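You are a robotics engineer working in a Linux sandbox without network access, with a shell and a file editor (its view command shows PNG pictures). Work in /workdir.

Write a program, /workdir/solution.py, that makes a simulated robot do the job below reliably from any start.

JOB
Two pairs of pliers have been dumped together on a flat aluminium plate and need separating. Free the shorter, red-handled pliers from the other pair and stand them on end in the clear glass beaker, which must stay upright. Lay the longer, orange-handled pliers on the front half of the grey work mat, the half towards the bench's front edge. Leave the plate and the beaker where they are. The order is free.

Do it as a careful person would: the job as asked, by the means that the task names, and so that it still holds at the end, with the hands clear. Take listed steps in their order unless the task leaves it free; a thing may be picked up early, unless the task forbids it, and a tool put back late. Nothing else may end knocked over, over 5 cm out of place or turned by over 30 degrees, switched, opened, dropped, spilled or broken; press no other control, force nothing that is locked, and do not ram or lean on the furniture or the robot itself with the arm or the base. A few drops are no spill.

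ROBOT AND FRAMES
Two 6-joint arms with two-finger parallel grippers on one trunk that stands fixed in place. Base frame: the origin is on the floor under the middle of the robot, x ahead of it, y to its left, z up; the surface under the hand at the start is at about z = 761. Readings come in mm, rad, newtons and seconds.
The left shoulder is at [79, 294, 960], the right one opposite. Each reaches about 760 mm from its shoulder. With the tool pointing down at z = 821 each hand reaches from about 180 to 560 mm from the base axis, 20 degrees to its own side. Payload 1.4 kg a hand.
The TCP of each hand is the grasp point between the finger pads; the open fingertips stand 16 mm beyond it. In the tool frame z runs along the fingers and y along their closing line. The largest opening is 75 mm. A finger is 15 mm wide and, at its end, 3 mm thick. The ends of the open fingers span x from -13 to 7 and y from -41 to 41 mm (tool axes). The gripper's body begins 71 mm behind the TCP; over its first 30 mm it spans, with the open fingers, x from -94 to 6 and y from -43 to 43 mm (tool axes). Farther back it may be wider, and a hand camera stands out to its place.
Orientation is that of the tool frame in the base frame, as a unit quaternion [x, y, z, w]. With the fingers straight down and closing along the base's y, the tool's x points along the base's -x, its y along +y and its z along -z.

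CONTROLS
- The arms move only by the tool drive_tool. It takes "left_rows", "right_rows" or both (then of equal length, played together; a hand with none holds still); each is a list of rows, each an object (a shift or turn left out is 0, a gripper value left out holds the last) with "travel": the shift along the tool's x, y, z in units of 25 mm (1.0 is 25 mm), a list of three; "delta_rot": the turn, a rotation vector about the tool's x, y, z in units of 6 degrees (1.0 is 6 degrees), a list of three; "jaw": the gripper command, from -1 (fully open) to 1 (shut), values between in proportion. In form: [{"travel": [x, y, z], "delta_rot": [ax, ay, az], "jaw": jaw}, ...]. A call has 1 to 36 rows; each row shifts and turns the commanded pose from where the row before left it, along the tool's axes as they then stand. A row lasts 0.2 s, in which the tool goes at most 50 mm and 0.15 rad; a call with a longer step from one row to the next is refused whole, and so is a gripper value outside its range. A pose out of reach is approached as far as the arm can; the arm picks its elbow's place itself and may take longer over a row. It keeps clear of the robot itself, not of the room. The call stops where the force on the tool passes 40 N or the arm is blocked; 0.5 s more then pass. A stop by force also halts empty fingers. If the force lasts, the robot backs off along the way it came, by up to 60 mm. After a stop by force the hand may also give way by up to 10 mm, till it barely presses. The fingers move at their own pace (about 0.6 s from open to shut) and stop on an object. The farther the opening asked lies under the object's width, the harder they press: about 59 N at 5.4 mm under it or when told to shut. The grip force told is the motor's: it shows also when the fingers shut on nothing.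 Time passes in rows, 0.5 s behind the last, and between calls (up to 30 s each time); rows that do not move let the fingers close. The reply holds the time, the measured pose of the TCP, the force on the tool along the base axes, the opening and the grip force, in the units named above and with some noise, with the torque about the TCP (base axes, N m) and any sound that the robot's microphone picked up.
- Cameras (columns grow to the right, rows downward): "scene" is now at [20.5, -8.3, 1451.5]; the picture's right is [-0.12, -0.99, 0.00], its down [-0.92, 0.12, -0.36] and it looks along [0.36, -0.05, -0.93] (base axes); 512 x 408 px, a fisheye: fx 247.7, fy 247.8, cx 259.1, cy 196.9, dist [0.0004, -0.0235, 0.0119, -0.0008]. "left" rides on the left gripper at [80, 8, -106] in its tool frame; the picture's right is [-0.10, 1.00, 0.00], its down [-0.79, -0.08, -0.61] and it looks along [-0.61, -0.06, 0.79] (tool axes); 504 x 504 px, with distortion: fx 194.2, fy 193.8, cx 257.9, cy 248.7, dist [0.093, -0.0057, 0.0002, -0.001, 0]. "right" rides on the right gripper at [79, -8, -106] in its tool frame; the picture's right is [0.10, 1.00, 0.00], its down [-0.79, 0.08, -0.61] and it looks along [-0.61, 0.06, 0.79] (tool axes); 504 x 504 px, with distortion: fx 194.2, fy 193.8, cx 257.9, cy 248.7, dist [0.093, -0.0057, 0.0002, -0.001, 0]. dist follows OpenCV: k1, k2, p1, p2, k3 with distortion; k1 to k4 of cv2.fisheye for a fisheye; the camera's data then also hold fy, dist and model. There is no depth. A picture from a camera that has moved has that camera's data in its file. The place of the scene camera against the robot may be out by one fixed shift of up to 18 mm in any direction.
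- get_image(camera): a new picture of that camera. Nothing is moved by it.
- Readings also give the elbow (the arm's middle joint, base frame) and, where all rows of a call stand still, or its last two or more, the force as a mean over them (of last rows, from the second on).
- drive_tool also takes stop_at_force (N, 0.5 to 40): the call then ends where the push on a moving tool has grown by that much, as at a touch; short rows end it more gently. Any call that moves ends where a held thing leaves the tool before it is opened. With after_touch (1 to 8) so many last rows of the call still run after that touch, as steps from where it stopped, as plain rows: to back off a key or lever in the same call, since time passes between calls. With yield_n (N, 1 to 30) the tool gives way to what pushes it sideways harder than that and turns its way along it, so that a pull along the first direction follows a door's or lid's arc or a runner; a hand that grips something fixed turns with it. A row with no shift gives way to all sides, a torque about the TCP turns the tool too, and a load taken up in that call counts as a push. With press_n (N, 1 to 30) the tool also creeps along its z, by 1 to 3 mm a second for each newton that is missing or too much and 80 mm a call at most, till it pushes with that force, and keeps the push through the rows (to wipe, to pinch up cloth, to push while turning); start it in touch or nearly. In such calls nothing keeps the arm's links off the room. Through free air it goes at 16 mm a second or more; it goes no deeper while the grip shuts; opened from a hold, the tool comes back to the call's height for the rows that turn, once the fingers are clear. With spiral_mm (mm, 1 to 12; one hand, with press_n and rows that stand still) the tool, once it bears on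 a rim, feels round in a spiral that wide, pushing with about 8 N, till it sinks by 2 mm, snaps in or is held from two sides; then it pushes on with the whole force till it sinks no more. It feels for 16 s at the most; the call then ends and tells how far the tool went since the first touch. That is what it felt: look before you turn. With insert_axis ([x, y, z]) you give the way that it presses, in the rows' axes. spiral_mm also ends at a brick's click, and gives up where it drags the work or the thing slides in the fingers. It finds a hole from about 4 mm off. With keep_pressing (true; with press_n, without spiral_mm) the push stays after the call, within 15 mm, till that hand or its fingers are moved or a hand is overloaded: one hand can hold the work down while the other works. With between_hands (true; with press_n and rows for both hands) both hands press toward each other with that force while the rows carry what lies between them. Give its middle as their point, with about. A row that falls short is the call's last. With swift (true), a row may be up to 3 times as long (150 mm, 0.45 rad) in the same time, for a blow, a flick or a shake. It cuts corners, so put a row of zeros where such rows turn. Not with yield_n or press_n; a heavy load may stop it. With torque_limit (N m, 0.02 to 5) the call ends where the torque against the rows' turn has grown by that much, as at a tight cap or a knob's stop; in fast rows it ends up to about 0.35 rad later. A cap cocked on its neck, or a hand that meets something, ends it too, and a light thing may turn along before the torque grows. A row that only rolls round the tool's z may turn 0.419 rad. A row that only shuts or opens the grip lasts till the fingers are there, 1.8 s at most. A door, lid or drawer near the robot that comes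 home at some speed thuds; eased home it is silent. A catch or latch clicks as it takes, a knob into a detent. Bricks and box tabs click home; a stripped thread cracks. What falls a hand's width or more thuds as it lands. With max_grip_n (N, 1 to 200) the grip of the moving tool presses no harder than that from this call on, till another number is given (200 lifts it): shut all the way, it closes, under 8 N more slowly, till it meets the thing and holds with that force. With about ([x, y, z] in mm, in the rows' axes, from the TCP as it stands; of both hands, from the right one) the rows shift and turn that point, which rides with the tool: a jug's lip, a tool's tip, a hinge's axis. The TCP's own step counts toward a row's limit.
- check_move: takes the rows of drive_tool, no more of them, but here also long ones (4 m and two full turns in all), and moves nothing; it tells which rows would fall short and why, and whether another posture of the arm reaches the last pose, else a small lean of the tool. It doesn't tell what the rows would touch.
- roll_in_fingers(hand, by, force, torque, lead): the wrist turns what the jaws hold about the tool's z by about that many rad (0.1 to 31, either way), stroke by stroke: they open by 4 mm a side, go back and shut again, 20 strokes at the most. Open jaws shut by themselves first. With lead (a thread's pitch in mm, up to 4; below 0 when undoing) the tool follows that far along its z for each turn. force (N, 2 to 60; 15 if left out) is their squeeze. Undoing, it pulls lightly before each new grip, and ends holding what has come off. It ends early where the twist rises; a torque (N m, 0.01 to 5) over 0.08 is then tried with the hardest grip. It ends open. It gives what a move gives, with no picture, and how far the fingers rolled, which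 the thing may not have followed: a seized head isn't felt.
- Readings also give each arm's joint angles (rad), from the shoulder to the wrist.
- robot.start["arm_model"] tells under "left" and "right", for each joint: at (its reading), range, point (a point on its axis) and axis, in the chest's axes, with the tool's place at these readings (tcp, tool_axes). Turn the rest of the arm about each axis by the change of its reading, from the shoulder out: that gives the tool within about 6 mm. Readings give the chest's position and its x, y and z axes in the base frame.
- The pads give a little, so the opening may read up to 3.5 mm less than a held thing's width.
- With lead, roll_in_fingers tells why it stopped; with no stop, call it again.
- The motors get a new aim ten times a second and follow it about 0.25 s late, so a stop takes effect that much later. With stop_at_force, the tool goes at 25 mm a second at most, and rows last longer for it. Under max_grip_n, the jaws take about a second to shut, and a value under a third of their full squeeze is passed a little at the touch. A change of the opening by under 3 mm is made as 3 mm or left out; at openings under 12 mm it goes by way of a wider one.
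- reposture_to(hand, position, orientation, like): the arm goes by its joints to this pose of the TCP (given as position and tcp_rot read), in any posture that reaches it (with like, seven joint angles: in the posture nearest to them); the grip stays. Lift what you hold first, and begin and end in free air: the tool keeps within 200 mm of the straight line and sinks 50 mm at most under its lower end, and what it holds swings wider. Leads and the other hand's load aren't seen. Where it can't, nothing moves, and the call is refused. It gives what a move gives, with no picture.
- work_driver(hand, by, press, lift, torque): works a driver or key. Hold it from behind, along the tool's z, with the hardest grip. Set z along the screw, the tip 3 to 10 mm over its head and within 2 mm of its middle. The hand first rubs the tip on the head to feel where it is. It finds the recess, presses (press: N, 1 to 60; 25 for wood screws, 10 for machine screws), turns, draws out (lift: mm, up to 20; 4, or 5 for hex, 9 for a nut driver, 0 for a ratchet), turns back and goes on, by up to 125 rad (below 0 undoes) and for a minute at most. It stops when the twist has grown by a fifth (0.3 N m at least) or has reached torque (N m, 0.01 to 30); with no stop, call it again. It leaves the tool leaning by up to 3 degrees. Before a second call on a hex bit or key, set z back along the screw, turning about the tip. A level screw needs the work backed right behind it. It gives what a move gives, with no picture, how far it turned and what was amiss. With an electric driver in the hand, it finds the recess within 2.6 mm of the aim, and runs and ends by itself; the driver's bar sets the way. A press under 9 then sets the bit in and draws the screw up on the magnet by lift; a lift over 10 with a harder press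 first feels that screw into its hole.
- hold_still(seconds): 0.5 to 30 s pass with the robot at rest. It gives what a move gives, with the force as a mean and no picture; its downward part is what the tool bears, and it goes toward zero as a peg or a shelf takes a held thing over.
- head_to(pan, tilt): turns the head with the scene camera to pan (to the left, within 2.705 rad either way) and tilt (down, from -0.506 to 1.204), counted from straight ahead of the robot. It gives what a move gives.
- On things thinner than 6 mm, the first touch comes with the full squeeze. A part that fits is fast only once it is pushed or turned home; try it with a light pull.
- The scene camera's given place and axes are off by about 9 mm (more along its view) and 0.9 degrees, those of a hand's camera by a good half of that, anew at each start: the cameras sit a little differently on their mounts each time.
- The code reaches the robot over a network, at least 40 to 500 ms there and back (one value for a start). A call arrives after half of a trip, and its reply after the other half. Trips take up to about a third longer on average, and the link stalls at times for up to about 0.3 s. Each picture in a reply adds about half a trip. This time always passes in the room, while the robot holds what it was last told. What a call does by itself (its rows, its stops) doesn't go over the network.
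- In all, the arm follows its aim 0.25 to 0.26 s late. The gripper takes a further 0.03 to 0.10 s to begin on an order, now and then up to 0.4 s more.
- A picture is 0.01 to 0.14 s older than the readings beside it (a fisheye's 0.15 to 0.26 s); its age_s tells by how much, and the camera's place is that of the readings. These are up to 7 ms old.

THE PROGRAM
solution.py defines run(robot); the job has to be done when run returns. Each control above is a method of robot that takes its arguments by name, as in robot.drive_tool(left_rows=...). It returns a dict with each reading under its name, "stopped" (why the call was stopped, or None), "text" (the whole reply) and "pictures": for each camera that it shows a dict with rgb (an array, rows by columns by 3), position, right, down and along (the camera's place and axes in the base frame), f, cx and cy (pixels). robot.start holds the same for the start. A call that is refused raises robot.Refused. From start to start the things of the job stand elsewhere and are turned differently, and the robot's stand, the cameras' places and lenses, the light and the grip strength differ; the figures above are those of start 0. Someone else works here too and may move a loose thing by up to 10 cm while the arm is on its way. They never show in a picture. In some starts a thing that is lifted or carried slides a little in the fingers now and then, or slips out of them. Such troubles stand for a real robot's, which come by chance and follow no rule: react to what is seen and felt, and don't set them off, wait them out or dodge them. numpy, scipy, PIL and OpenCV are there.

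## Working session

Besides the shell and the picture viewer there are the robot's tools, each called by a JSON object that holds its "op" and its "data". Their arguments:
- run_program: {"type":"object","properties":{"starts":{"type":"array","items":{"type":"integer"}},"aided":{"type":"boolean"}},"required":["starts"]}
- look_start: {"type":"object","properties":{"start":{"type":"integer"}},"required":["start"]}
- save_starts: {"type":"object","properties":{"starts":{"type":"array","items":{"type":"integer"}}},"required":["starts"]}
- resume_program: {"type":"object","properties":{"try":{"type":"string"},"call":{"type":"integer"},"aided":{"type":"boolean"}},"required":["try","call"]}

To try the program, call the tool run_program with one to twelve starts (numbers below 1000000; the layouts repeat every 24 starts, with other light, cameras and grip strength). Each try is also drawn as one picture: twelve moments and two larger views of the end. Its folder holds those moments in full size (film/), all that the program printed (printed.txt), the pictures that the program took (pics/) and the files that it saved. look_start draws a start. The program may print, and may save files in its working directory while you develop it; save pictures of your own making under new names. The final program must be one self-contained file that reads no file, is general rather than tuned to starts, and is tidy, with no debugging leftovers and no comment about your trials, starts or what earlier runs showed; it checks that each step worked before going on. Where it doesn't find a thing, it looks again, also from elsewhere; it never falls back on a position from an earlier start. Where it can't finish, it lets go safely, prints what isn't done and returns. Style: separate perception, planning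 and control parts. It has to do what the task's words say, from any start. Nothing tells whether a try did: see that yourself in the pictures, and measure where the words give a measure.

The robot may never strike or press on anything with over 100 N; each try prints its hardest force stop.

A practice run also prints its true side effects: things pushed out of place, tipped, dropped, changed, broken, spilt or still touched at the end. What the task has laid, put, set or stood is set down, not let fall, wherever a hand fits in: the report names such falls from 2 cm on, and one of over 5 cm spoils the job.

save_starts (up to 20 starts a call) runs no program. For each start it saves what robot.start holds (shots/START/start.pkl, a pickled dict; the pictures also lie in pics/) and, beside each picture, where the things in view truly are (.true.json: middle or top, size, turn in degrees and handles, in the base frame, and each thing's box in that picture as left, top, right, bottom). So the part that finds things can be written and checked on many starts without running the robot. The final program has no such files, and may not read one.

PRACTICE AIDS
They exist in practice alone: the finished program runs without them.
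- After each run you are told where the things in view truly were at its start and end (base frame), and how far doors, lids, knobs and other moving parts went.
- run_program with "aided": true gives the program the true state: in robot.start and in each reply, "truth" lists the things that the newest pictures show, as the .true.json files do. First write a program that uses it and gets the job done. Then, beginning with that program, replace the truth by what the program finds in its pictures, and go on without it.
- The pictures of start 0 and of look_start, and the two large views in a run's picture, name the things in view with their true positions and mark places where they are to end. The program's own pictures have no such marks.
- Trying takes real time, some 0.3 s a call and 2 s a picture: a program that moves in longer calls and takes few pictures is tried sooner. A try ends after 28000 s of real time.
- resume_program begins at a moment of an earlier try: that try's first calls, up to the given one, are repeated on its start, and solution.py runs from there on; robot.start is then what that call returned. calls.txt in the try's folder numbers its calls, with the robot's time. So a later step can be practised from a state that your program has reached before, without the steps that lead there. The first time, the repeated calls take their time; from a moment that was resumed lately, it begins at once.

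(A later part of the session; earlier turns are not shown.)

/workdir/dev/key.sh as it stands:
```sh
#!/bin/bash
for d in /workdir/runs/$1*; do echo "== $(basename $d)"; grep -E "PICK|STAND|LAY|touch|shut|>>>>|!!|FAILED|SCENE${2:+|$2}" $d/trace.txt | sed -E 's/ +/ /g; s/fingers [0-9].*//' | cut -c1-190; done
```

```bash
cd /workdir && grep -A28 "LAY" runs/017_start17/trace.txt | grep -v "move to\|sweep\|ground\|tie" | sed -E 's/ +/ /g' | cut -c1-170 | head -16; echo; grep -E "LAY|held|!!" runs/017_start6/trace.txt | sed -E 's/ +/ /g' | cut -c1-150 | head -20; echo; grep -E "LAY|touch|shut|>>>>|FAILED|SCENE|held" runs/017_start11/trace.txt | sed -E 's/ +/ /g; s/fingers [0-9].*//; s/SCENE plate.*stands//' | cut -c1-130 | sed -n '14,42p'
```

```text
215.3 LAY 1.07 (array([328.4, 317.4, 769. ]), array([-165., 0., 0.]))
220.1 #33 held 59/62 change [-1.6 0.4 -3.6] [ 1.3 0.9 -1.8] grip at [ 15.4 -35.9 14.8] splay 13.7
222.5 #34 held 59/62 change [ 0. -0. -0.1] [0. 0. 0.1] grip at [ 15.4 -35.9 15. ] splay 13.7
225.4 #35 held 59/62 change [-0.1 -0. 0.1] [-0. 0. -0.3] grip at [ 15.5 -35.9 14.7] splay 13.8
234.1 touch True lowest z 769.0 ypr [-164.6 -0.5 0.4] lag [3.6 0.2 2.8]
234.1 #36 held 58/62 change [-0.1 -1.4 0. ] [ 0.9 0. -0.2] grip at [ 15. -34.8 14.6] splay 12.9
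243.2 #37 SCENE plate [353. 123.6] rim [ 337.1 -274. ] stands False {'orange': [373, 160, 776, -92, 5, 94], 'red': [363, 326, 769, -163, 11, 90]}
243.2 PICK red [] None
243.2 >>>> Setback: no hand has a useful grip on the red pliers.
248.9 #38 SCENE plate [353.3 123.2] rim [ 337.3 -273.9] stands False {'orange': [374, 160, 776, -93, 5, 94], 'red': [362, 325, 769, -163, 11, 90]}
248.9 PICK red [] None
248.9 >>>> Setback: no hand has a useful grip on the red pliers.
254.9 #39 SCENE plate [353.3 123.3] rim [ 337.2 -273.8] stands False {'orange': [374, 160, 776, -93, 5, 94], 'red': [363, 325, 769, -163, 11, 90]}
254.9 PICK red [] None
--
403.6 LAY 0.83 (array([497.8, 149.5, 773.1]), array([92., 0., -8.]))

 40.7 #8 held 51/64 change [-0.2 0.1 -0.1] [ 1.2 0.3 -0.4] grip at [ 7.7 -0.4 12. ] splay -0.2
138.1 !! drive_tool stopped in row 7 (left hand): the held thing left the tool; the commanded pose is now the measured one | []
190.4 !! drive_tool stopped in row 5 (left hand): the held thing left the tool; the commanded pose is now the measured one | []
245.4 #31 held 62/62 change [ 3.1 7.6 -1.2] [-5.2 -1.2 4. ] grip at [ 17.5 -36.5 12.5] splay 13.2
297.8 !! drive_tool stopped in row 7 (left hand): the held thing left the tool; the commanded pose is now the measured one | []
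337.8 #42 held 59/64 change [-0.8 0.1 0.2] [-2.4 0.9 -0.1] grip at [ 7.8 0.1 12.5] splay 0.3
380.5 !! drive_tool stopped in row 4 (left hand): the held thing left the tool; the commanded pose is now the measured one | []
463.9 #58 held 52/62 change [ 3.9 -18.4 -5. ] [15. -3.4 -4. ] grip at [21.2 34.2 13.3] splay 10.4
463.9 LAY 1.07 (array([336.4, 273.4, 769. ]), array([-165., 0., 0.]))
469.9 #59 held 55/63 change [-5.8 0.9 -3.2] [-2.4 4.6 3.8] grip at [24.2 35.5 16.1] splay 12.9
471.6 #60 held 54/61 change [-0. 0. -0.1] [-0. -0.1 0.3] grip at [24.2 35.6 16. ] splay 12.9
473.8 #61 held 52/61 change [0. 0.1 0. ] [ 0.2 -0.1 0. ] grip at [24.3 35.5 15.9] splay 13.0
483.6 #62 held 52/61 change [-0. -0.1 0.1] [-0.2 0.2 -0.2] grip at [24.1 35.5 16. ] splay 12.9
644.8 #83 held 35/48 change [-0.2 -0.2 -0. ] [-0.1 0.1 0. ] grip at [30.5 0.2 12.5] splay 0.0
644.8 LAY 0.58 (array([512.5, 175.5, 775.7]), array([ 92., 0., -15.]))
657.0 #84 held 37/48 change [-0.4 0.9 -0. ] [-0.4 0.3 0. ] grip at [30.8 -0.4 12.7] splay 0.1
658.6 #85 held 36/48 change [-0.5 0. -0.1] [-0.1 0.4 -0. ] grip at [31.2 -0.4 13. ] splay 0.0
661.8 #86 held 33/48 change [-0.3 0.1 -0. ] [-0.1 0.2 -0. ] grip at [31.5 -0.4 13.2] splay 0.1
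671.9 #87 held 36/48 change [-0.2 0.1 -0. ] [-0.1 0. -0. ] grip at [31.7 -0.5 13.2] splay 0.1

127.5 #21  False {'orange': [430, 156, 776, -92, 0, 68], 'red': [441, 166, 788, -96, 1, 92]}
157.7 shut 26.3 
158.9 >>>> Setback: the fingers did not shut on the red pliers alone.
167.8 #26  False {'orange': [434, 155, 776, -95, 0, 66], 'red': [442, 167, 788, -96, 1, 92]}
196.1 shut 13.3 
199.9 #31 held FAILED 14/60 change [ 3.4 -1.5 -2. ] [ 1.8 -8.3 -1.3] grip at [13.7 22.8 8.9] splay 0.4
199.9 LAY 1.07 (array([343.5, 300.5, 769. ]), array([-120., 0., 0.]))
203.5 #32 held FAILED 14/60 change [ 2.6 -2.8 -2.6] [ 2.5 -7.6 -1.7] grip at [14.8 23.8 9.7] splay 1.4
205.9 #33 held FAILED 19/67 change [22.4 -8.2 1.8] [ 10.5 -20.9 -5.6] grip at [ 0.7 30.1 9.7] splay 3.5
208.7 #34 held FAILED 14/61 change [ 1.5 -1.9 -2.5] [ 1.8 -6. -1.3] grip at [15.3 23.1 9.8] splay 0.8
215.4 touch True lowest z 774.7 ypr [-120. 0. -0.1] lag [4.5 0.3 6.2]
215.4 #35 held FAILED 15/64 change [ 16.3 -10.6 -0.3] [ 12. -15.7 -5.4] grip at [ 7.6 31.2 9.8] splay 4.8
225.4 #36  False {'orange': [432, 155, 776, -95, 1, 94], 'red': [350, 345, 769, -108, 11, 89]}
241.8 #38 near FAILED 3/94 [344.9 330.4 768.4] [-119.8 -0. -0. ] splay 11.3
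241.8 >>>> Setback: the red pliers are not where they were.
253.1 #39  False {'orange': [432, 155, 776, -95, 1, 94], 'red': [404, 375, 769, -165, 10, 89]}
266.8 #42 plate FAILED 38/40
266.8 #42 ground FAILED 42/92
271.4 #43 plate FAILED 35/38
271.4 #43 ground FAILED 40/82
277.6 touch True tips z 777.1 lag [ 1.9 2.1 22.9]
277.6 >>>> Setback: the fingers do not get round the red pliers.
285.9 #44  False {'orange': [432, 155, 776, -95, 1, 94], 'red': [404, 374, 769, -166, 9, 89]}
314.1 touch True tips z 762.6 lag [ 3.1 0.8 12.7]
315.7 shut 13.2 
320.1 !! drive_tool stopped in row 6 (left hand): the held thing left the tool; the commanded pose is now the measured one | []
320.1 >>>> Setback: the red pliers have slipped out of the fingers.
324.2 #49  False {'orange': [432, 155, 776, -95, 1, 94], 'red': [428, 338, 769, -167, 0, 88]}
344.9 touch True tips z 761.0 lag [-0.2 -1.1 12. ]
```

```bash
cd /workdir && wc -l src/*.py && cat src/build.sh && ls runs | tail -5
```

```text
  102 src/p0_base.py
  375 src/p1a_perception.py
  172 src/p1b_survey.py
   77 src/p1c_hand.py
  445 src/p2_planning.py
  444 src/p3_control.py
 1615 total
#!/bin/bash
# build.sh [dev]: joins the parts into solution.py; "dev" appends the development trace
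cd /workdir
cat src/p*.py > solution.py
[ "$1" = dev ] && cat dev/dbg.py >> solution.py
python -m py_compile solution.py && wc -l solution.py
016_start5
016_start7
017_start11
017_start17
017_start6
```

```bash
cd /workdir && cat src/p0_base.py src/p1a_perception.py
```

```text
"""Separate two pairs of pliers: red on end into the beaker, orange onto the mat.

The file has four parts: geometry, perception, planning and control.
Lengths are in mm, angles in rad, poses are 4 x 4 matrices. The "world" is
the base frame as the scene camera sees it; each hand is tied to that world
anew with every picture that it takes.
"""
import itertools
from dataclasses import dataclass, replace
from functools import cached_property, partial

import cv2
import numpy as np
from scipy import ndimage
from scipy.interpolate import CubicSpline
from scipy.spatial import cKDTree
from scipy.spatial.transform import Rotation

# ============================================================================
# Geometry
# ============================================================================

DEG = np.pi / 180
UP = np.array([0.0, 0.0, 1.0])

BENCH_Z = 761.0
MAT_Z = BENCH_Z + 1.0
PLATE_Z = BENCH_Z + 8.0
MAT_SIZE = (368.5, 594.0)
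PLATE_SIZE = (130.0, 240.0)
RIM_RADIUS = 34.0
RIM_Z = BENCH_Z + 93.5
BEAKER_DEPTH = 89.5

FULL_OPENING = 75.0
FINGER_THICKNESS = 3.0
FINGER_END = np.array([[7.0, 0.0, 16.0], [-12.0, 0.0, 16.0]])


def frame(position=(0, 0, 0), turn=(0, 0, 0)):
    """A pose from a position and a rotation vector or matrix."""
    turn = np.asarray(turn, float)
    pose = np.eye(4)
    pose[:3, :3] = turn if turn.ndim == 2 else Rotation.from_rotvec(turn).as_matrix()
    pose[:3, 3] = position
    return pose


def level_frame(x, y, z, yaw=0.0):
    return frame((x, y, z), (0, 0, yaw))


def flattened(pose, z):
    return level_frame(pose[0, 3], pose[1, 3], z, yaw_of(pose))


def shifted(pose, shift):
    """The pose moved along the world's axes."""
    return frame(shift) @ pose


def inverse(pose):
    return np.linalg.inv(pose)


def carry(pose, points):
    """Points given in a pose's own axes, in the axes that the pose is given in."""
    return np.asarray(points, float) @ pose[:3, :3].T + pose[:3, 3]


def unit(vectors):
    vectors = np.asarray(vectors, float)
    return vectors / (np.linalg.norm(vectors, axis=-1, keepdims=True) + 1e-12)


def yaw_of(pose):
    return np.arctan2(pose[1, 0], pose[0, 0])


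def turn_between(start, end):
    """The rotation vector from one pose to another, in the first one's axes."""
    return Rotation.from_matrix(start[:3, :3].T @ end[:3, :3]).as_rotvec()


def gap(first, second):
    """Distance and angle between two poses."""
    return (np.linalg.norm(first[:3, 3] - second[:3, 3]),
            np.linalg.norm(turn_between(first, second)))


def line_between(start, end, step, turn_step):
    """Evenly spaced poses after start, up to and including end."""
    distance, angle = gap(start, end)
    count = max(1, int(np.ceil(max(distance / step, angle / turn_step))))
    share = np.arange(1, count + 1)[:, None] / count
    poses = np.tile(np.eye(4), (count, 1, 1))
    turns = Rotation.from_rotvec(share * turn_between(start, end)).as_matrix()
    poses[:, :3, :3] = start[:3, :3] @ turns
    poses[:, :3, 3] = start[:3, 3] + share * (end[:3, 3] - start[:3, 3])
    return poses


# ============================================================================
# Perception
# ============================================================================

class View:
    """A picture with its camera's model and the colour cues drawn from it."""

    WOOD = (0.17, 0.45)  # log(red / green) and log(green / blue) of the bench

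    def __init__(self, picture):
        self.rgb = np.asarray(picture["rgb"])
        axes = np.column_stack([picture["right"], picture["down"], picture["along"]])
        self.pose = frame(picture["position"], Rotation.from_matrix(axes).as_matrix())
        self.focal = np.array([picture["f"], picture.get("fy", picture["f"])])
        self.middle = np.array([picture["cx"], picture["cy"]])
        self.dist = np.zeros(5)
        given = picture.get("dist", ())
        self.dist[:len(given)] = given
        self.fisheye = picture.get("model") == "fisheye"
        self.open = np.ones(self.rgb.shape[:2], np.float32)

    @property
    def eye(self):
        return self.pose[:3, 3]

    def project(self, points):
        """Pixels of world points; what the lens cannot see lands outside the picture."""
        x, y, z = np.moveaxis((points - self.eye) @ self.pose[:3, :3], -1, 0)
        k = self.dist
        radius = np.hypot(x, y) + 1e-9
        if self.fisheye:
            angle = np.minimum(np.arctan2(radius, z), 1.5)
            s = angle ** 2
            gain = angle * (1 + s * (k[0] + s * (k[1] + s * (k[2] + s * k[3])))) / radius
            u, v = x * gain, y * gain
        else:
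            depth = np.maximum(z, radius / 2.2)
            a, b = x / depth, y / depth
            s = a * a + b * b
            gain = 1 + s * (k[0] + s * (k[1] + s * k[4]))
            u = a * gain + 2 * k[2] * a * b + k[3] * (s + 2 * a * a)
            v = b * gain + k[2] * (s + 2 * b * b) + 2 * k[3] * a * b
        return np.stack([u, v], -1) * self.focal + self.middle

    def silhouette(self, points, margin):
        """The pixels covered by the hull of these world points."""
        mask = np.zeros(self.open.shape, np.uint8)
        hull = cv2.convexHull(np.round(self.project(points)).astype(np.int32))
        cv2.fillConvexPoly(mask, hull, 1)
        cv2.polylines(mask, [hull], True, 1, 2 * margin + 1)
        return mask > 0

    def hide(self, points, margin):
        self.open[self.silhouette(points, margin)] = 0

    @staticmethod
    def sample(image, pixels):
        return ndimage.map_coordinates(image, [pixels[..., 1], pixels[..., 0]], order=1)

    @cached_property
    def _logs(self):
        return np.log(cv2.GaussianBlur(self.rgb.astype(np.float32), (0, 0), 0.6) + 8)

    @cached_property
    def chroma(self):
        """Log colour ratios, freed of the camera's cast by way of the wooden bench."""
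        a = self._logs[..., 0] - self._logs[..., 1]
        b = self._logs[..., 1] - self._logs[..., 2]
        wood = (b > 0.22) & (b < 0.8) & (a > -0.15) & (a < 0.4) & (self.light > np.log(90))
        if wood.sum() < 2000:
            return a, b
        return a - np.median(a[wood]) + self.WOOD[0], b - np.median(b[wood]) + self.WOOD[1]

    @cached_property
    def light(self):
        return self._logs.mean(-1)

    # Each cue is near 1 on its thing and near 0 or below elsewhere.

    @cached_property
    def red(self):
        a, b = self.chroma
        return (a - b - 0.05) / 0.7

    @cached_property
    def orange(self):
        a, b = self.chroma
        return (np.minimum(a, b + 0.1) - 0.2) / 0.35

    @cached_property
    def grey(self):
        a, b = self.chroma
        return np.minimum((0.5 - b - 0.5 * a) / 0.4, 1.3) - 2 * np.maximum(a - 0.35, 0)

    @cached_property
    def dark(self):
        return 1 - np.exp(self.light) / 130

    @cached_property
    def line(self):
        """Thin lines that are darker than what lies on both sides of them."""
        size = 5 if self.fisheye else 9
        kernel = cv2.getStructuringElement(cv2.MORPH_ELLIPSE, (size, size))
        depth = cv2.morphologyEx(self.light, cv2.MORPH_BLACKHAT, kernel)
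        return np.tanh(depth / (0.15 if self.fisheye else 0.4))

    def edges(self, shape, pixels, across, radius):
        """How far along `across` the shape's edge lies from each pixel, and if there is one."""
        steps = np.arange(-radius - 2, radius + 2.01, 0.25)
        probes = pixels[:, None] + steps[:, None] * across[:, None]
        profile = self.sample(getattr(self, shape.cue), probes)
        if shape.cue == "line":
            strength = ndimage.gaussian_filter1d(profile, 4, axis=1)
        else:
            strength = -12 * ndimage.gaussian_filter1d(profile, 3, axis=1, order=1)
            strength *= np.roll(profile, 8, axis=1) > shape.inside
        blocked = ndimage.minimum_filter1d(self.sample(self.open, probes), 13, axis=1) < 0.99
        strength[blocked] = 0
        favour = (np.abs(steps) <= radius) * (1 - 0.4 * (steps / radius) ** 2)
        best = np.clip((np.minimum(strength, 2) * favour).argmax(1), 1, len(steps) - 2)
        before, peak, after = (strength[np.arange(len(best)), best + i] for i in (-1, 0, 1))
        fine = (after - before) / np.maximum(4 * peak - 2 * before - 2 * after, 1e-6)
        return steps[best] + 0.25 * np.clip(fine, -1, 1), peak > 0.2, ~blocked[:, len(steps) // 2]


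class Outline:
    """A rigid shape, given by points on its edge, their outward normals and their tangents."""

    def __init__(self, cue, points, normals, tangents=None, inside=0.4):
        self.cue, self.inside = cue, inside
        self.points, self.normals = np.asarray(points, float), np.asarray(normals, float)
        self.tangents = np.cross(self.normals, UP) if tangents is None else unit(tangents)

    def outline(self, eye):
        return self.points, self.normals, self.tangents

    def splayed(self, points, splay):
        return points

    @classmethod
    def joined(cls, parts):
        """One shape from several, each given with its pose."""
        points = np.vstack([carry(pose, part.points) for part, pose in parts])
        normals = np.vstack([part.normals @ pose[:3, :3].T for part, pose in parts])
        return cls(parts[0][0].cue, points, normals)

    @classmethod
    def rectangle(cls, size, spacing):
        corners = np.array([[-1, -1, 0], [1, -1, 0], [1, 1, 0], [-1, 1, 0]]) * [*size, 0] / 2
        points, normals = [], []
        for start, end in zip(corners, np.roll(corners, -1, axis=0)):
            for share in np.linspace(0.04, 0.96, int(np.linalg.norm(end - start) / spacing)):
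                points.append(start + share * (end - start))
                normals.append(np.cross(unit(end - start), UP))
        return cls("grey", points, normals)

    @classmethod
    def ring(cls, radius):
        angles = np.linspace(0, 2 * np.pi, 72, endpoint=False)
        normals = np.column_stack([np.cos(angles), np.sin(angles), 0 * angles])
        return cls("line", radius * normals, normals)

    @classmethod
    def fingertips(cls, opening):
        """The fingers' ends as the hand's camera sees them, in the tool's axes."""
        strokes = [((4, 0, 16), (-6, 0, 16), (0, -1, 0), 4),
                   ((-11, 0, 13), (-27, 0, -2), (0, -1, 0), 6),
                   ((7, 3.6, 12), (6, 7.5, -12), (0, 1, 0), 10),
                   ((7, 1.3, 16), (7, 1.9, 16), (1, 0, 1), 3)]
        points, normals, tangents = [], [], []
        for side in (np.array([1, 1, 1]), np.array([1, -1, 1])):
            for start, end, normal, count in strokes:
                points += list((np.linspace(start, end, count) + (0, opening / 2, 0)) * side)
                normals += [unit(normal) * side] * count
                tangents += [np.subtract(end, start) * side] * count
        return cls("dark", points, normals, tangents, inside=-0.3)


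class Pliers:
    """A kind of pliers, known by its two coloured handles.

    Its x runs toward the head, its z stands square on its flat side, and its origin
    lies midway between the handles. Each handle may be splayed outward about the pivot.
    """

    inside = 0.25
    HALF_THICKNESS = 7.0

    def __init__(self, cue, end, collar, pivot, spread, radius, head):
        self.cue, self.end, self.collar, self.pivot, self.head = cue, end, collar, pivot, head
        self.tip = head[-1][0]
        stations = np.linspace(end, collar, len(spread))
        self.spread = CubicSpline(stations, spread)
        self.radius = CubicSpline(stations, radius)

    def width(self, x, splay=0.0):
        x = np.clip(x, self.end, self.collar)
        return 2 * float(self.spread(x) + self.radius(x) + (self.pivot - x) * np.tan(splay))

    def splayed(self, points, splay):
        x, y, z = (points - (self.pivot, 0, 0)).T
        angle = -splay * np.sign(y) * (x < 0)
        cos, sin = np.cos(angle), np.sin(angle)
        return np.column_stack([self.pivot + x * cos - y * sin, x * sin + y * cos, z])

    def outline(self, eye):
        x = np.linspace(self.end + 7, self.collar - 4, 20)
        points, normals = [], []
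        for side in (1, -1):
            middles = np.column_stack([x, side * self.spread(x), 0 * x])
            along = np.column_stack([1 + 0 * x, side * self.spread(x, 1), 0 * x])
            across = unit(np.cross(along, middles - eye))
            axes = np.column_stack([self.radius(x), self.radius(x), self.HALF_THICKNESS + 0 * x])
            bulge = axes * unit(axes * across)
            points += [middles + bulge, middles - bulge]
            normals += [across, -across]

            cap = np.array([self.end + 5, side * self.spread(self.end), 0])
            sideways = unit(np.cross(cap - eye, (1, 0, 0)))
            back = unit(np.cross(cap - eye, sideways))
            fan = unit([back + k * sideways for k in (-0.6, -0.2, 0.2, 0.6)])
            axes = np.array([5, self.radius(self.end), self.HALF_THICKNESS])
            points.append(cap + axes * unit(axes * fan))
            normals.append(fan)

            points.append([(self.collar, side * self.spread(self.collar) + y, 5) for y in (-2, 0, 2)])
            normals.append([(1, 0, 0)] * 3)
        points, normals = np.vstack(points), np.vstack(normals)
        return points, normals, unit(np.cross(normals, points - eye))

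    @cached_property
    def parts(self):
        """The head and the two handles, each by points on its hull."""
        handle = np.array([(x, self.spread(x) + side * self.radius(x), 0)
                           for x in np.linspace(self.end, self.collar, 6) for side in (-1, 1)])
        head = self.footprint[self.footprint[:, 0] >= self.collar]
        return [np.vstack([part + self.HALF_THICKNESS * UP, part - self.HALF_THICKNESS * UP])
                for part in (head, handle, handle * (1, -1, 1))]

    @cached_property
    def rods(self):
        """Points along the middle of the shut pair's handles and jaws."""
        x = np.arange(self.end + 5, self.tip, 4.0)
        y = np.where(x < self.collar, self.spread(x),
                     np.interp(x, *np.transpose(self.head)) - self.HALF_THICKNESS)
        return np.vstack([np.column_stack([x, side * y, 0 * x]) for side in (1, -1)])

    @cached_property
    def footprint(self):
        """Points along the shut pair's outer edges and middle."""
        handles = [(x, self.width(x) / 2) for x in np.linspace(self.end, self.collar, 8)]
        return np.array([(x, side * half, 0) for x, half in handles + self.head for side in (-1, 0, 1)])


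RED = Pliers("red", end=-50.6, collar=51.2, pivot=81.5, spread=(20.3, 20.8, 20.3, 17.7, 13.2),
             radius=(6.1, 6.4, 6.4, 6.8, 8.5), head=[(75, 14), (100, 12), (122, 7)])
ORANGE = Pliers("orange", end=-80.3, collar=87.6, pivot=117.0, spread=(21.7, 22.5, 22.1, 19.0, 13.7),
                radius=(6.2, 6.4, 6.2, 7.0, 9.0), head=[(112, 20), (137, 25), (162, 24)])
PLATE = Outline.rectangle(PLATE_SIZE, 6)
MAT = Outline.rectangle(MAT_SIZE, 10)
RIM = Outline.ring(RIM_RADIUS)


@dataclass
class Placed:
    """A shape at a pose, and how well a picture bears that out."""

    shape: object
    pose: np.ndarray
    splay: float = 0.0
    hits: int = 0       # outline points that lie on an edge
    visible: int = 0    # outline points that the picture could show

    def sound(self, share, hits):
        return self.hits >= max(hits, share * self.visible)

    def at(self, pose):
        return replace(self, pose=pose)

    def points(self, own_points):
        return carry(self.pose, self.shape.splayed(own_points, self.splay))

    def handle(self, x, side):
        """The middle of one of a pair's handles, at a place along it."""
        return self.points(np.array([(x, side * self.shape.spread(x), 0)]))[0]

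    @property
    def footprint(self):
        return self.points(self.shape.footprint)


def best_of(matches):
    return max(matches, key=lambda match: match.hits)


def leeway(xy, z, tilt, yaw, splay=0.01):
    """How far a fit may stray: mm in and out of the shape's plane, then degrees."""
    return np.array([xy, xy, z, tilt * DEG, tilt * DEG, yaw * DEG, splay * DEG])


def search(view, guess, reach, turns, cell=2.0):
    """Slide and turn a shape in its own plane; the best place for each turn, best first."""
    shape = guess.shape
    points, normals, _ = shape.outline(1e4 * UP)
    points = shape.splayed(points, guess.splay)
    if shape.cue == "line":
        taps, weights = [points, points - 7 * normals, points + 7 * normals], [1, -0.5, -0.5]
    else:
        taps, weights = [points - 4 * normals, points + 4 * normals], [1, -1]
    weights = np.repeat(weights, len(points)).astype(np.float32)
    taps = np.vstack(taps)

    border = int(np.linalg.norm(taps[:, :2], axis=1).max() / cell) + 2
    half = (np.broadcast_to(reach, 2) / cell).astype(int)
    x, y = np.meshgrid(*(np.arange(-h - border, h + border + 1) * cell for h in half), indexing="ij")
    pixels = view.project(carry(guess.pose, np.stack([x, y, 0 * x], -1)))
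    neutral = 0.0 if shape.cue == "line" else 0.5
    plane = view.sample((np.clip(getattr(view, shape.cue), 0, 1) - neutral) * view.open, pixels)

    found = []
    for turn in turns:
        score = np.zeros(2 * half + 1, np.float32)
        cells = np.round(carry(level_frame(0, 0, 0, turn), taps)[:, :2] / cell).astype(int) + border
        for (i, j), weight in zip(cells, weights):
            score += weight * plane[i:i + score.shape[0], j:j + score.shape[1]]
        best = (np.unravel_index(score.argmax(), score.shape) - half) * cell
        found.append((score.max(), guess.at(guess.pose @ level_frame(*best, 0, turn))))
    return [place for _, place in sorted(found, key=lambda entry: -entry[0])]


def fit(view, guess, stray, radii, start=None):
    """Adjust a shape's pose and splay till its outline lies on the picture's edges.

    `stray` is a leeway round the guess; each radius (pixels) is one round of looking for edges.
    """
    shape = guess.shape
    state = np.zeros(7)
    if start is not None:
        state[:6] = np.r_[carry(inverse(guess.pose), start[:3, 3]), turn_between(guess.pose, start)]
    stiffness = np.diag(1 / stray ** 2)
    nudges = np.diag([0.05] * 3 + [0.0005] * 4)

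    def pose_at(values):
        return guess.pose @ frame(values[:3], values[3:6])

    def pixels_of(points, values):
        return view.project(carry(pose_at(values), shape.splayed(points, guess.splay + values[6])))

    for radius in radii:
        points, normals, tangents = shape.outline(carry(inverse(pose_at(state)), view.eye))
        pixels = pixels_of(points, state)
        across = unit(pixels_of(points + tangents, state) - pixels)[:, ::-1] * (1, -1)
        across *= np.sign((across * (pixels_of(points + normals, state) - pixels)).sum(1))[:, None]
        shift, found, visible = view.edges(shape, pixels, across, radius)
        goals, across, points = (pixels + shift[:, None] * across)[found], across[found], points[found]

        def misses(values):
            return ((pixels_of(points, values) - goals) * across).sum(1)

        for _ in range(4):
            miss = misses(state)
            slope = np.column_stack([(misses(state + n) - miss) / n.sum() for n in nudges])
            weighted = slope.T / (1 + (miss / max(0.5, radius / 4)) ** 2)
            state = state - np.linalg.solve(weighted @ slope + stiffness,
                                            weighted @ miss + stiffness @ state)
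    hits = int((np.abs(misses(state)) < 1.2).sum())
    return Placed(shape, pose_at(state), guess.splay + state[6], hits, int(visible.sum()))


def locate(view, guess, reach, turns, stray, radii, cell=2.0, tries=3):
    """Search for a shape round a guess, and refine the best places found."""
    places = search(view, guess, reach, np.asarray(turns) * DEG, cell)
    return best_of([fit(view, place, stray, radii) for place in places[:tries]])
```

```bash
cd /workdir && cat src/p1b_survey.py src/p1c_hand.py
```

```text
# -- The scene camera's picture -----------------------------------------------

@dataclass
class Scene:
    """What the scene camera shows; the plate and the beaker's rim are None if it does not."""

    mat: np.ndarray
    plate: np.ndarray
    rim: np.ndarray
    lying: dict
    red_stands: bool
    clutter: np.ndarray


def head_down(azimuth):
    """The red pliers on end, with their tip at the origin and their underside toward azimuth."""
    return (level_frame(0, 0, 0, azimuth) @ frame(turn=(0, np.pi / 2, 0))
            @ frame((-RED.tip, 0, 0), (np.pi, 0, 0)))


def beaker_points(rim, loaded):
    """Points on the beaker's wall and, if it is loaded, round the pliers that stick out."""
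    heights = np.arange(BENCH_Z - RIM_Z, 95 if loaded else 1, 8.5)
    return carry(rim, np.vstack([RIM.points[::3] * (1 + max(z, 0) / 80) + z * UP for z in heights]))


def ground_under(pair, plate):
    """The height of the plate or the bench under each point of a pair's footprint."""
    if plate is None:
        return np.full(len(pair.footprint), BENCH_Z)
    on_plate = np.abs(carry(inverse(plate), pair.footprint)[:, :2]) < np.array(PLATE_SIZE) / 2
    return np.where(on_plate.all(1), PLATE_Z, BENCH_Z)


def overlap(under, upper):
    return cKDTree(under.footprint).query(upper.footprint[1::3])[0].min() < 18


def find_lying(view, pliers, plate, other=None):
    """Look all over the bench for a pair that lies flat, maybe on top of the other one."""
    stray = leeway(5, 2, 3, 5, 2)
    matches = []
    for splay in np.array([0, 4, 8, 13]) * DEG:
        guess = Placed(pliers, level_frame(420, 30, PLATE_Z + 8), splay)
        matches.append(locate(view, guess, (280, 500), range(0, 360, 6), stray, (3, 2, 1.5), 3, 5))
        if matches[-1].sound(0.8, 50):
            break
    match = best_of(matches)
    if not match.sound(0.6, 50):
        return None
    z = ground_under(match, plate).mean() + 8
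    if other is not None and overlap(other, match):
        z = other.pose[2, 3] + 12
    sight = match.pose[:3, 3] - view.eye
    pose = flattened(shifted(match.pose, sight * (z - match.pose[2, 3]) / sight[2]), z)
    return fit(view, match.at(pose), stray, (2, 1.5))


def wholeness(view, rim):
    """How clearly a ring shows in its weakest third; cable loops and busy things score low."""
    on, inside, outside = (view.sample(view.line, view.project(carry(rim, RIM.points * scale)))
                           for scale in (1, 0.75, 1.25))
    beside = (inside + outside) / 2
    shown = np.clip((on - beside) / 0.3, 0, 1)
    return ndimage.uniform_filter1d(shown, len(shown) // 3, mode="wrap").min() - 2 * np.median(beside)


def find_whole_rim(view):
    """Look all over the bench for the beaker's rim, with little or nothing in front of it."""
    rims = [locate(view, Placed(RIM, level_frame(x, y, RIM_Z)), 60, [0], leeway(5, 2, 0.3, 0.01), (2, 1.5)).pose
            for x in range(200, 561, 120) for y in range(-480, 481, 120)]
    rim = max(rims, key=lambda pose: wholeness(view, pose))
    return flattened(rim, RIM_Z) if wholeness(view, rim) > 0.25 else None


def find_standing(view, rim):
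    """Look for the red pliers head down near a rim; tells how well they fit, and where they stand."""
    x, y = np.mgrid[-140:141:2, -140:141:2]
    points = carry(rim, np.stack([x, y, 12 + 0 * x], -1))
    red = view.sample(view.red, view.project(points)) > 0.2
    if red.sum() < 50:
        return 0, rim
    middle = flattened(frame(np.median(points[red], axis=0)), RIM_Z)
    if gap(middle, rim)[0] > RIM_RADIUS + 10:
        rim = middle
    foot = shifted(rim, -BEAKER_DEPTH * UP)
    stray = np.array([3, 6, 6, 0.3, 0.15, 0.15, 0.06])
    hits = 0
    for lean in [np.zeros(3), *(16 * DEG * RIM.normals[::12])]:
        for spin in np.arange(0, 180, 30) * DEG:
            pose = foot @ frame(-45 * np.cross(lean, UP), lean) @ head_down(spin)
            hits = max(hits, fit(view, Placed(RED, pose, 7 * DEG), stray, (4, 2, 1.5)).hits)
    return hits, rim


def pale_streaks(view, region):
    """Thin, pale things that stand out of the grain on an even surface."""
    ground = ndimage.median_filter(view.light, 9)
    rise = ndimage.gaussian_filter(view.light - ground, 0.7)
    even = ndimage.minimum_filter(view.light, 9) > ground - 0.2
    inner = ndimage.binary_erosion(region, iterations=6)
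    return inner & even & (rise > max(0.03, 6.5 * np.median(np.abs(rise[inner]))))


def bare_pixels(view, mat):
    """Where the scene camera sees nothing but bench or mat, lit or in shadow."""
    (a, b), light = view.chroma, view.light
    on_mat = view.silhouette(carry(mat, MAT.points), 2)
    usual_a, usual_b, usual_light = (np.median(image[on_mat]) for image in (a, b, light))
    mat_like = on_mat & (np.abs(a - usual_a) < 0.25) & (np.abs(b - usual_b) < 0.25)
    wood_like = (a > 0.02) & (a < 0.28) & (b > 0.2) & (b < 0.7)
    speckled = np.abs(light - ndimage.median_filter(light, 7)) > 0.11
    pale = on_mat & (light - ndimage.median_filter(light, 21) > 0.16) & (light > usual_light + 0.15)
    taken = ~(mat_like | wood_like) | speckled | pale | (light < usual_light - 1.1)
    taken |= ndimage.binary_dilation(pale_streaks(view, on_mat))
    return cv2.morphologyEx(taken.astype(np.uint8), cv2.MORPH_CLOSE, np.ones((5, 5))) == 0


def clutter_points(view, bare):
    """Points that things standing on the bench may take up, judged by their silhouettes."""
    x, y = np.meshgrid(np.arange(130, 860, 6.0), np.arange(-560, 640, 6.0), indexing="ij")

    def seen(image, z):
        return view.sample(image, view.project(np.stack([x, y, z + 0 * x], -1)))

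    lit = bare & (view.light > np.median(view.light[bare]) - 0.5)
    front_edge = x[np.argmax(seen(1.0 * lit, BENCH_Z).mean(1) > 0.6), 0]
    standing = x > front_edge + 20
    points = [np.column_stack([x[~standing], y[~standing], BENCH_Z + 0 * x[~standing]])]
    for level in range(30):
        z = BENCH_Z + 2 + 10 * level
        if level % 4 == 3:
            standing = ndimage.binary_dilation(standing)  # things may widen toward the top
        standing &= seen(1.0 * bare, z) < 0.6
        points.append(np.column_stack([x[standing], y[standing], z + 0 * x[standing]]))
    return np.vstack(points)


def read_scene(view, last_mat=None, last_rim=None):
    """Find the things of the job; the mat levels the picture and anchors the world."""
    match = locate(view, Placed(MAT, level_frame(650, 150, MAT_Z)), (200, 350), range(-20, 21, 2),
                   leeway(20, 20, 1.5, 3), (4, 3, 2, 2), 3)
    if not match.sound(0.5, 70):
        return None
    mat = flattened(match.pose, MAT_Z)
    if last_mat is not None and gap(mat, last_mat)[0] < 20:
        mat = last_mat
    view.pose = mat @ inverse(match.pose) @ view.pose
    bare = bare_pixels(view, mat)

    match = locate(view, Placed(PLATE, level_frame(380, 50, PLATE_Z)), (200, 300), range(-90, 90, 4),
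                   leeway(10, 1, 0.3, 5), (3, 2, 2), 3)
    plate = flattened(match.pose, PLATE_Z) if match.sound(0.6, 60) else None
    if plate is not None:
        bare |= view.silhouette(carry(plate, PLATE.points), 3)

    orange = find_lying(view, ORANGE, plate)
    red = find_lying(view, RED, plate, orange)
    rim, red_stands = find_whole_rim(view), False
    if rim is not None or last_rim is not None:
        hits, place = find_standing(view, last_rim if rim is None else rim)
        red_stands = hits > (40 if red is None else red.hits)
        if red_stands and rim is None:
            rim = place
    if rim is not None:
        bare |= view.silhouette(beaker_points(rim, red_stands), 2)
    lying = {pair.shape: pair for pair in (orange, None if red_stands else red) if pair}
    for pair in lying.values():
        bare |= view.silhouette(pair.footprint, 4)
    return Scene(mat, plate, rim, lying, red_stands, clutter_points(view, bare))


# -- The hands' pictures ------------------------------------------------------

def find_fingers(view, tool, opening):
    """Where the hand's camera sees its own fingers; `tool` is where they should be."""
    guess = Placed(Outline.fingertips(opening), tool)
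    starts = [tool @ frame((0.8 * up, side, 0.6 * up)) for up in (-10, 0, 10) for side in (-5, 0, 5)]
    match = best_of([fit(view, guess, leeway(8, 8, 0.01, 0.01), (6, 4, 2, 2), start) for start in starts])
    return match if match.sound(0, 34) else None


def hide_gripper(view, tool, opening):
    finger = np.array([(7, 0, 16), (-8, 0, 16), (7, 3, 16), (7, 0, -58), (2, 27, -58),
                       (-94, 0, -65), (-94, 20, -65)]) + (0, opening / 2, 0)
    body = [(x, y, z) for x in (6, -94) for y in (-55, 55) for z in (-66, -100)]
    for part in (finger, finger * (1, -1, 1), body):
        view.hide(carry(tool, part), 3)


def hide_pliers(view, pair):
    for part in pair.shape.parts:
        view.hide(pair.points(part), 2)


def held_by_one_handle(load):
    """A load is a pair of pliers whose pose is given in the tool's axes."""
    return abs(inverse(load.pose)[1, 3]) > 9


def find_held(view, tool, load):
    """Where a pair sits in the fingers: as before, unless it has clearly slid or sagged."""
    sideways, splay = (6, 6 * DEG) if held_by_one_handle(load) else (2, 0.3 * DEG)
    before = fit(view, load.at(tool @ load.pose),
                 np.array([0.5, sideways, 0.5, DEG, DEG, 5 * DEG, splay]), (5, 3, 2, 2))
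    stray = np.array([15, sideways, 4, 4 * DEG, 15 * DEG, 6 * DEG, splay])
    matches = []
    for sag in np.array([0, -12, 12, -25, 25]) * DEG:
        guess = load.at(tool @ frame(turn=(0, sag, 0)) @ load.pose)
        matches.append(locate(view, guess, (40, 4), [0], stray, (8, 5, 3, 2, 2), tries=1))
        if matches[-1].sound(0.8, 25):
            break
    slid = best_of(matches)
    match = slid if slid.hits > before.hits + 0.15 * before.visible else before
    return match if match.sound(0.5, 22) else None


def find_near(view, pair, reach, tilt):
    """A lying pair, up to `reach` and about `tilt` degrees from where it is expected."""
    rolls = np.array([0, -14, 14] if tilt > 5 else [0]) * DEG
    match = best_of([locate(view, pair.at(pair.pose @ frame(turn=(roll, 0, 0))), reach, range(-12, 13, 4),
                            leeway(8, 1.5 + tilt / 2, tilt, 5, 1.5), (8, 5, 3, 2, 2)) for roll in rolls])
    return match if match.sound(0.65, 30) else None


def find_plate(view, plate):
    match = locate(view, Placed(PLATE, plate), 50, range(-8, 9, 4), leeway(20, 15, 4, 4), (14, 8, 4, 2, 2))
    return match if match.sound(0.7, 40) else None


def find_ground(view, scene, spot):
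    """Where a spot on the bench appears to be, judged by the edges of mat and plate."""
    parts = [(shape, inverse(spot) @ pose) for shape, pose in ((MAT, scene.mat), (PLATE, scene.plate))
             if pose is not None]
    guess = Placed(Outline.joined(parts), spot)
    match = best_of([fit(view, guess, leeway(6, 6, 3, 3), (first, 10, 5, 3, 2)) for first in (10, 18, 28)])
    return match if match.sound(0.5, 22) else None


def find_rim(view, rim, reach):
    """The beaker's rim, up to `reach` from where it is expected, sideways or in height."""
    guess, matches = Placed(RIM, rim), []
    for rise in np.linspace(-reach, reach, 1 + 2 * int(reach / 9)) * 0.8:
        start = search(view, guess.at(shifted(rim, rise * UP)), reach, [0], 1.5)[0]
        matches.append(fit(view, guess, leeway(reach / 2, reach / 3, 2.5, 0.01), (7, 4, 3, 2, 2), start.pose))
    match = best_of(matches)
    return match if match.sound(0.65, 25) or match.sound(0.85, 18) else None
```

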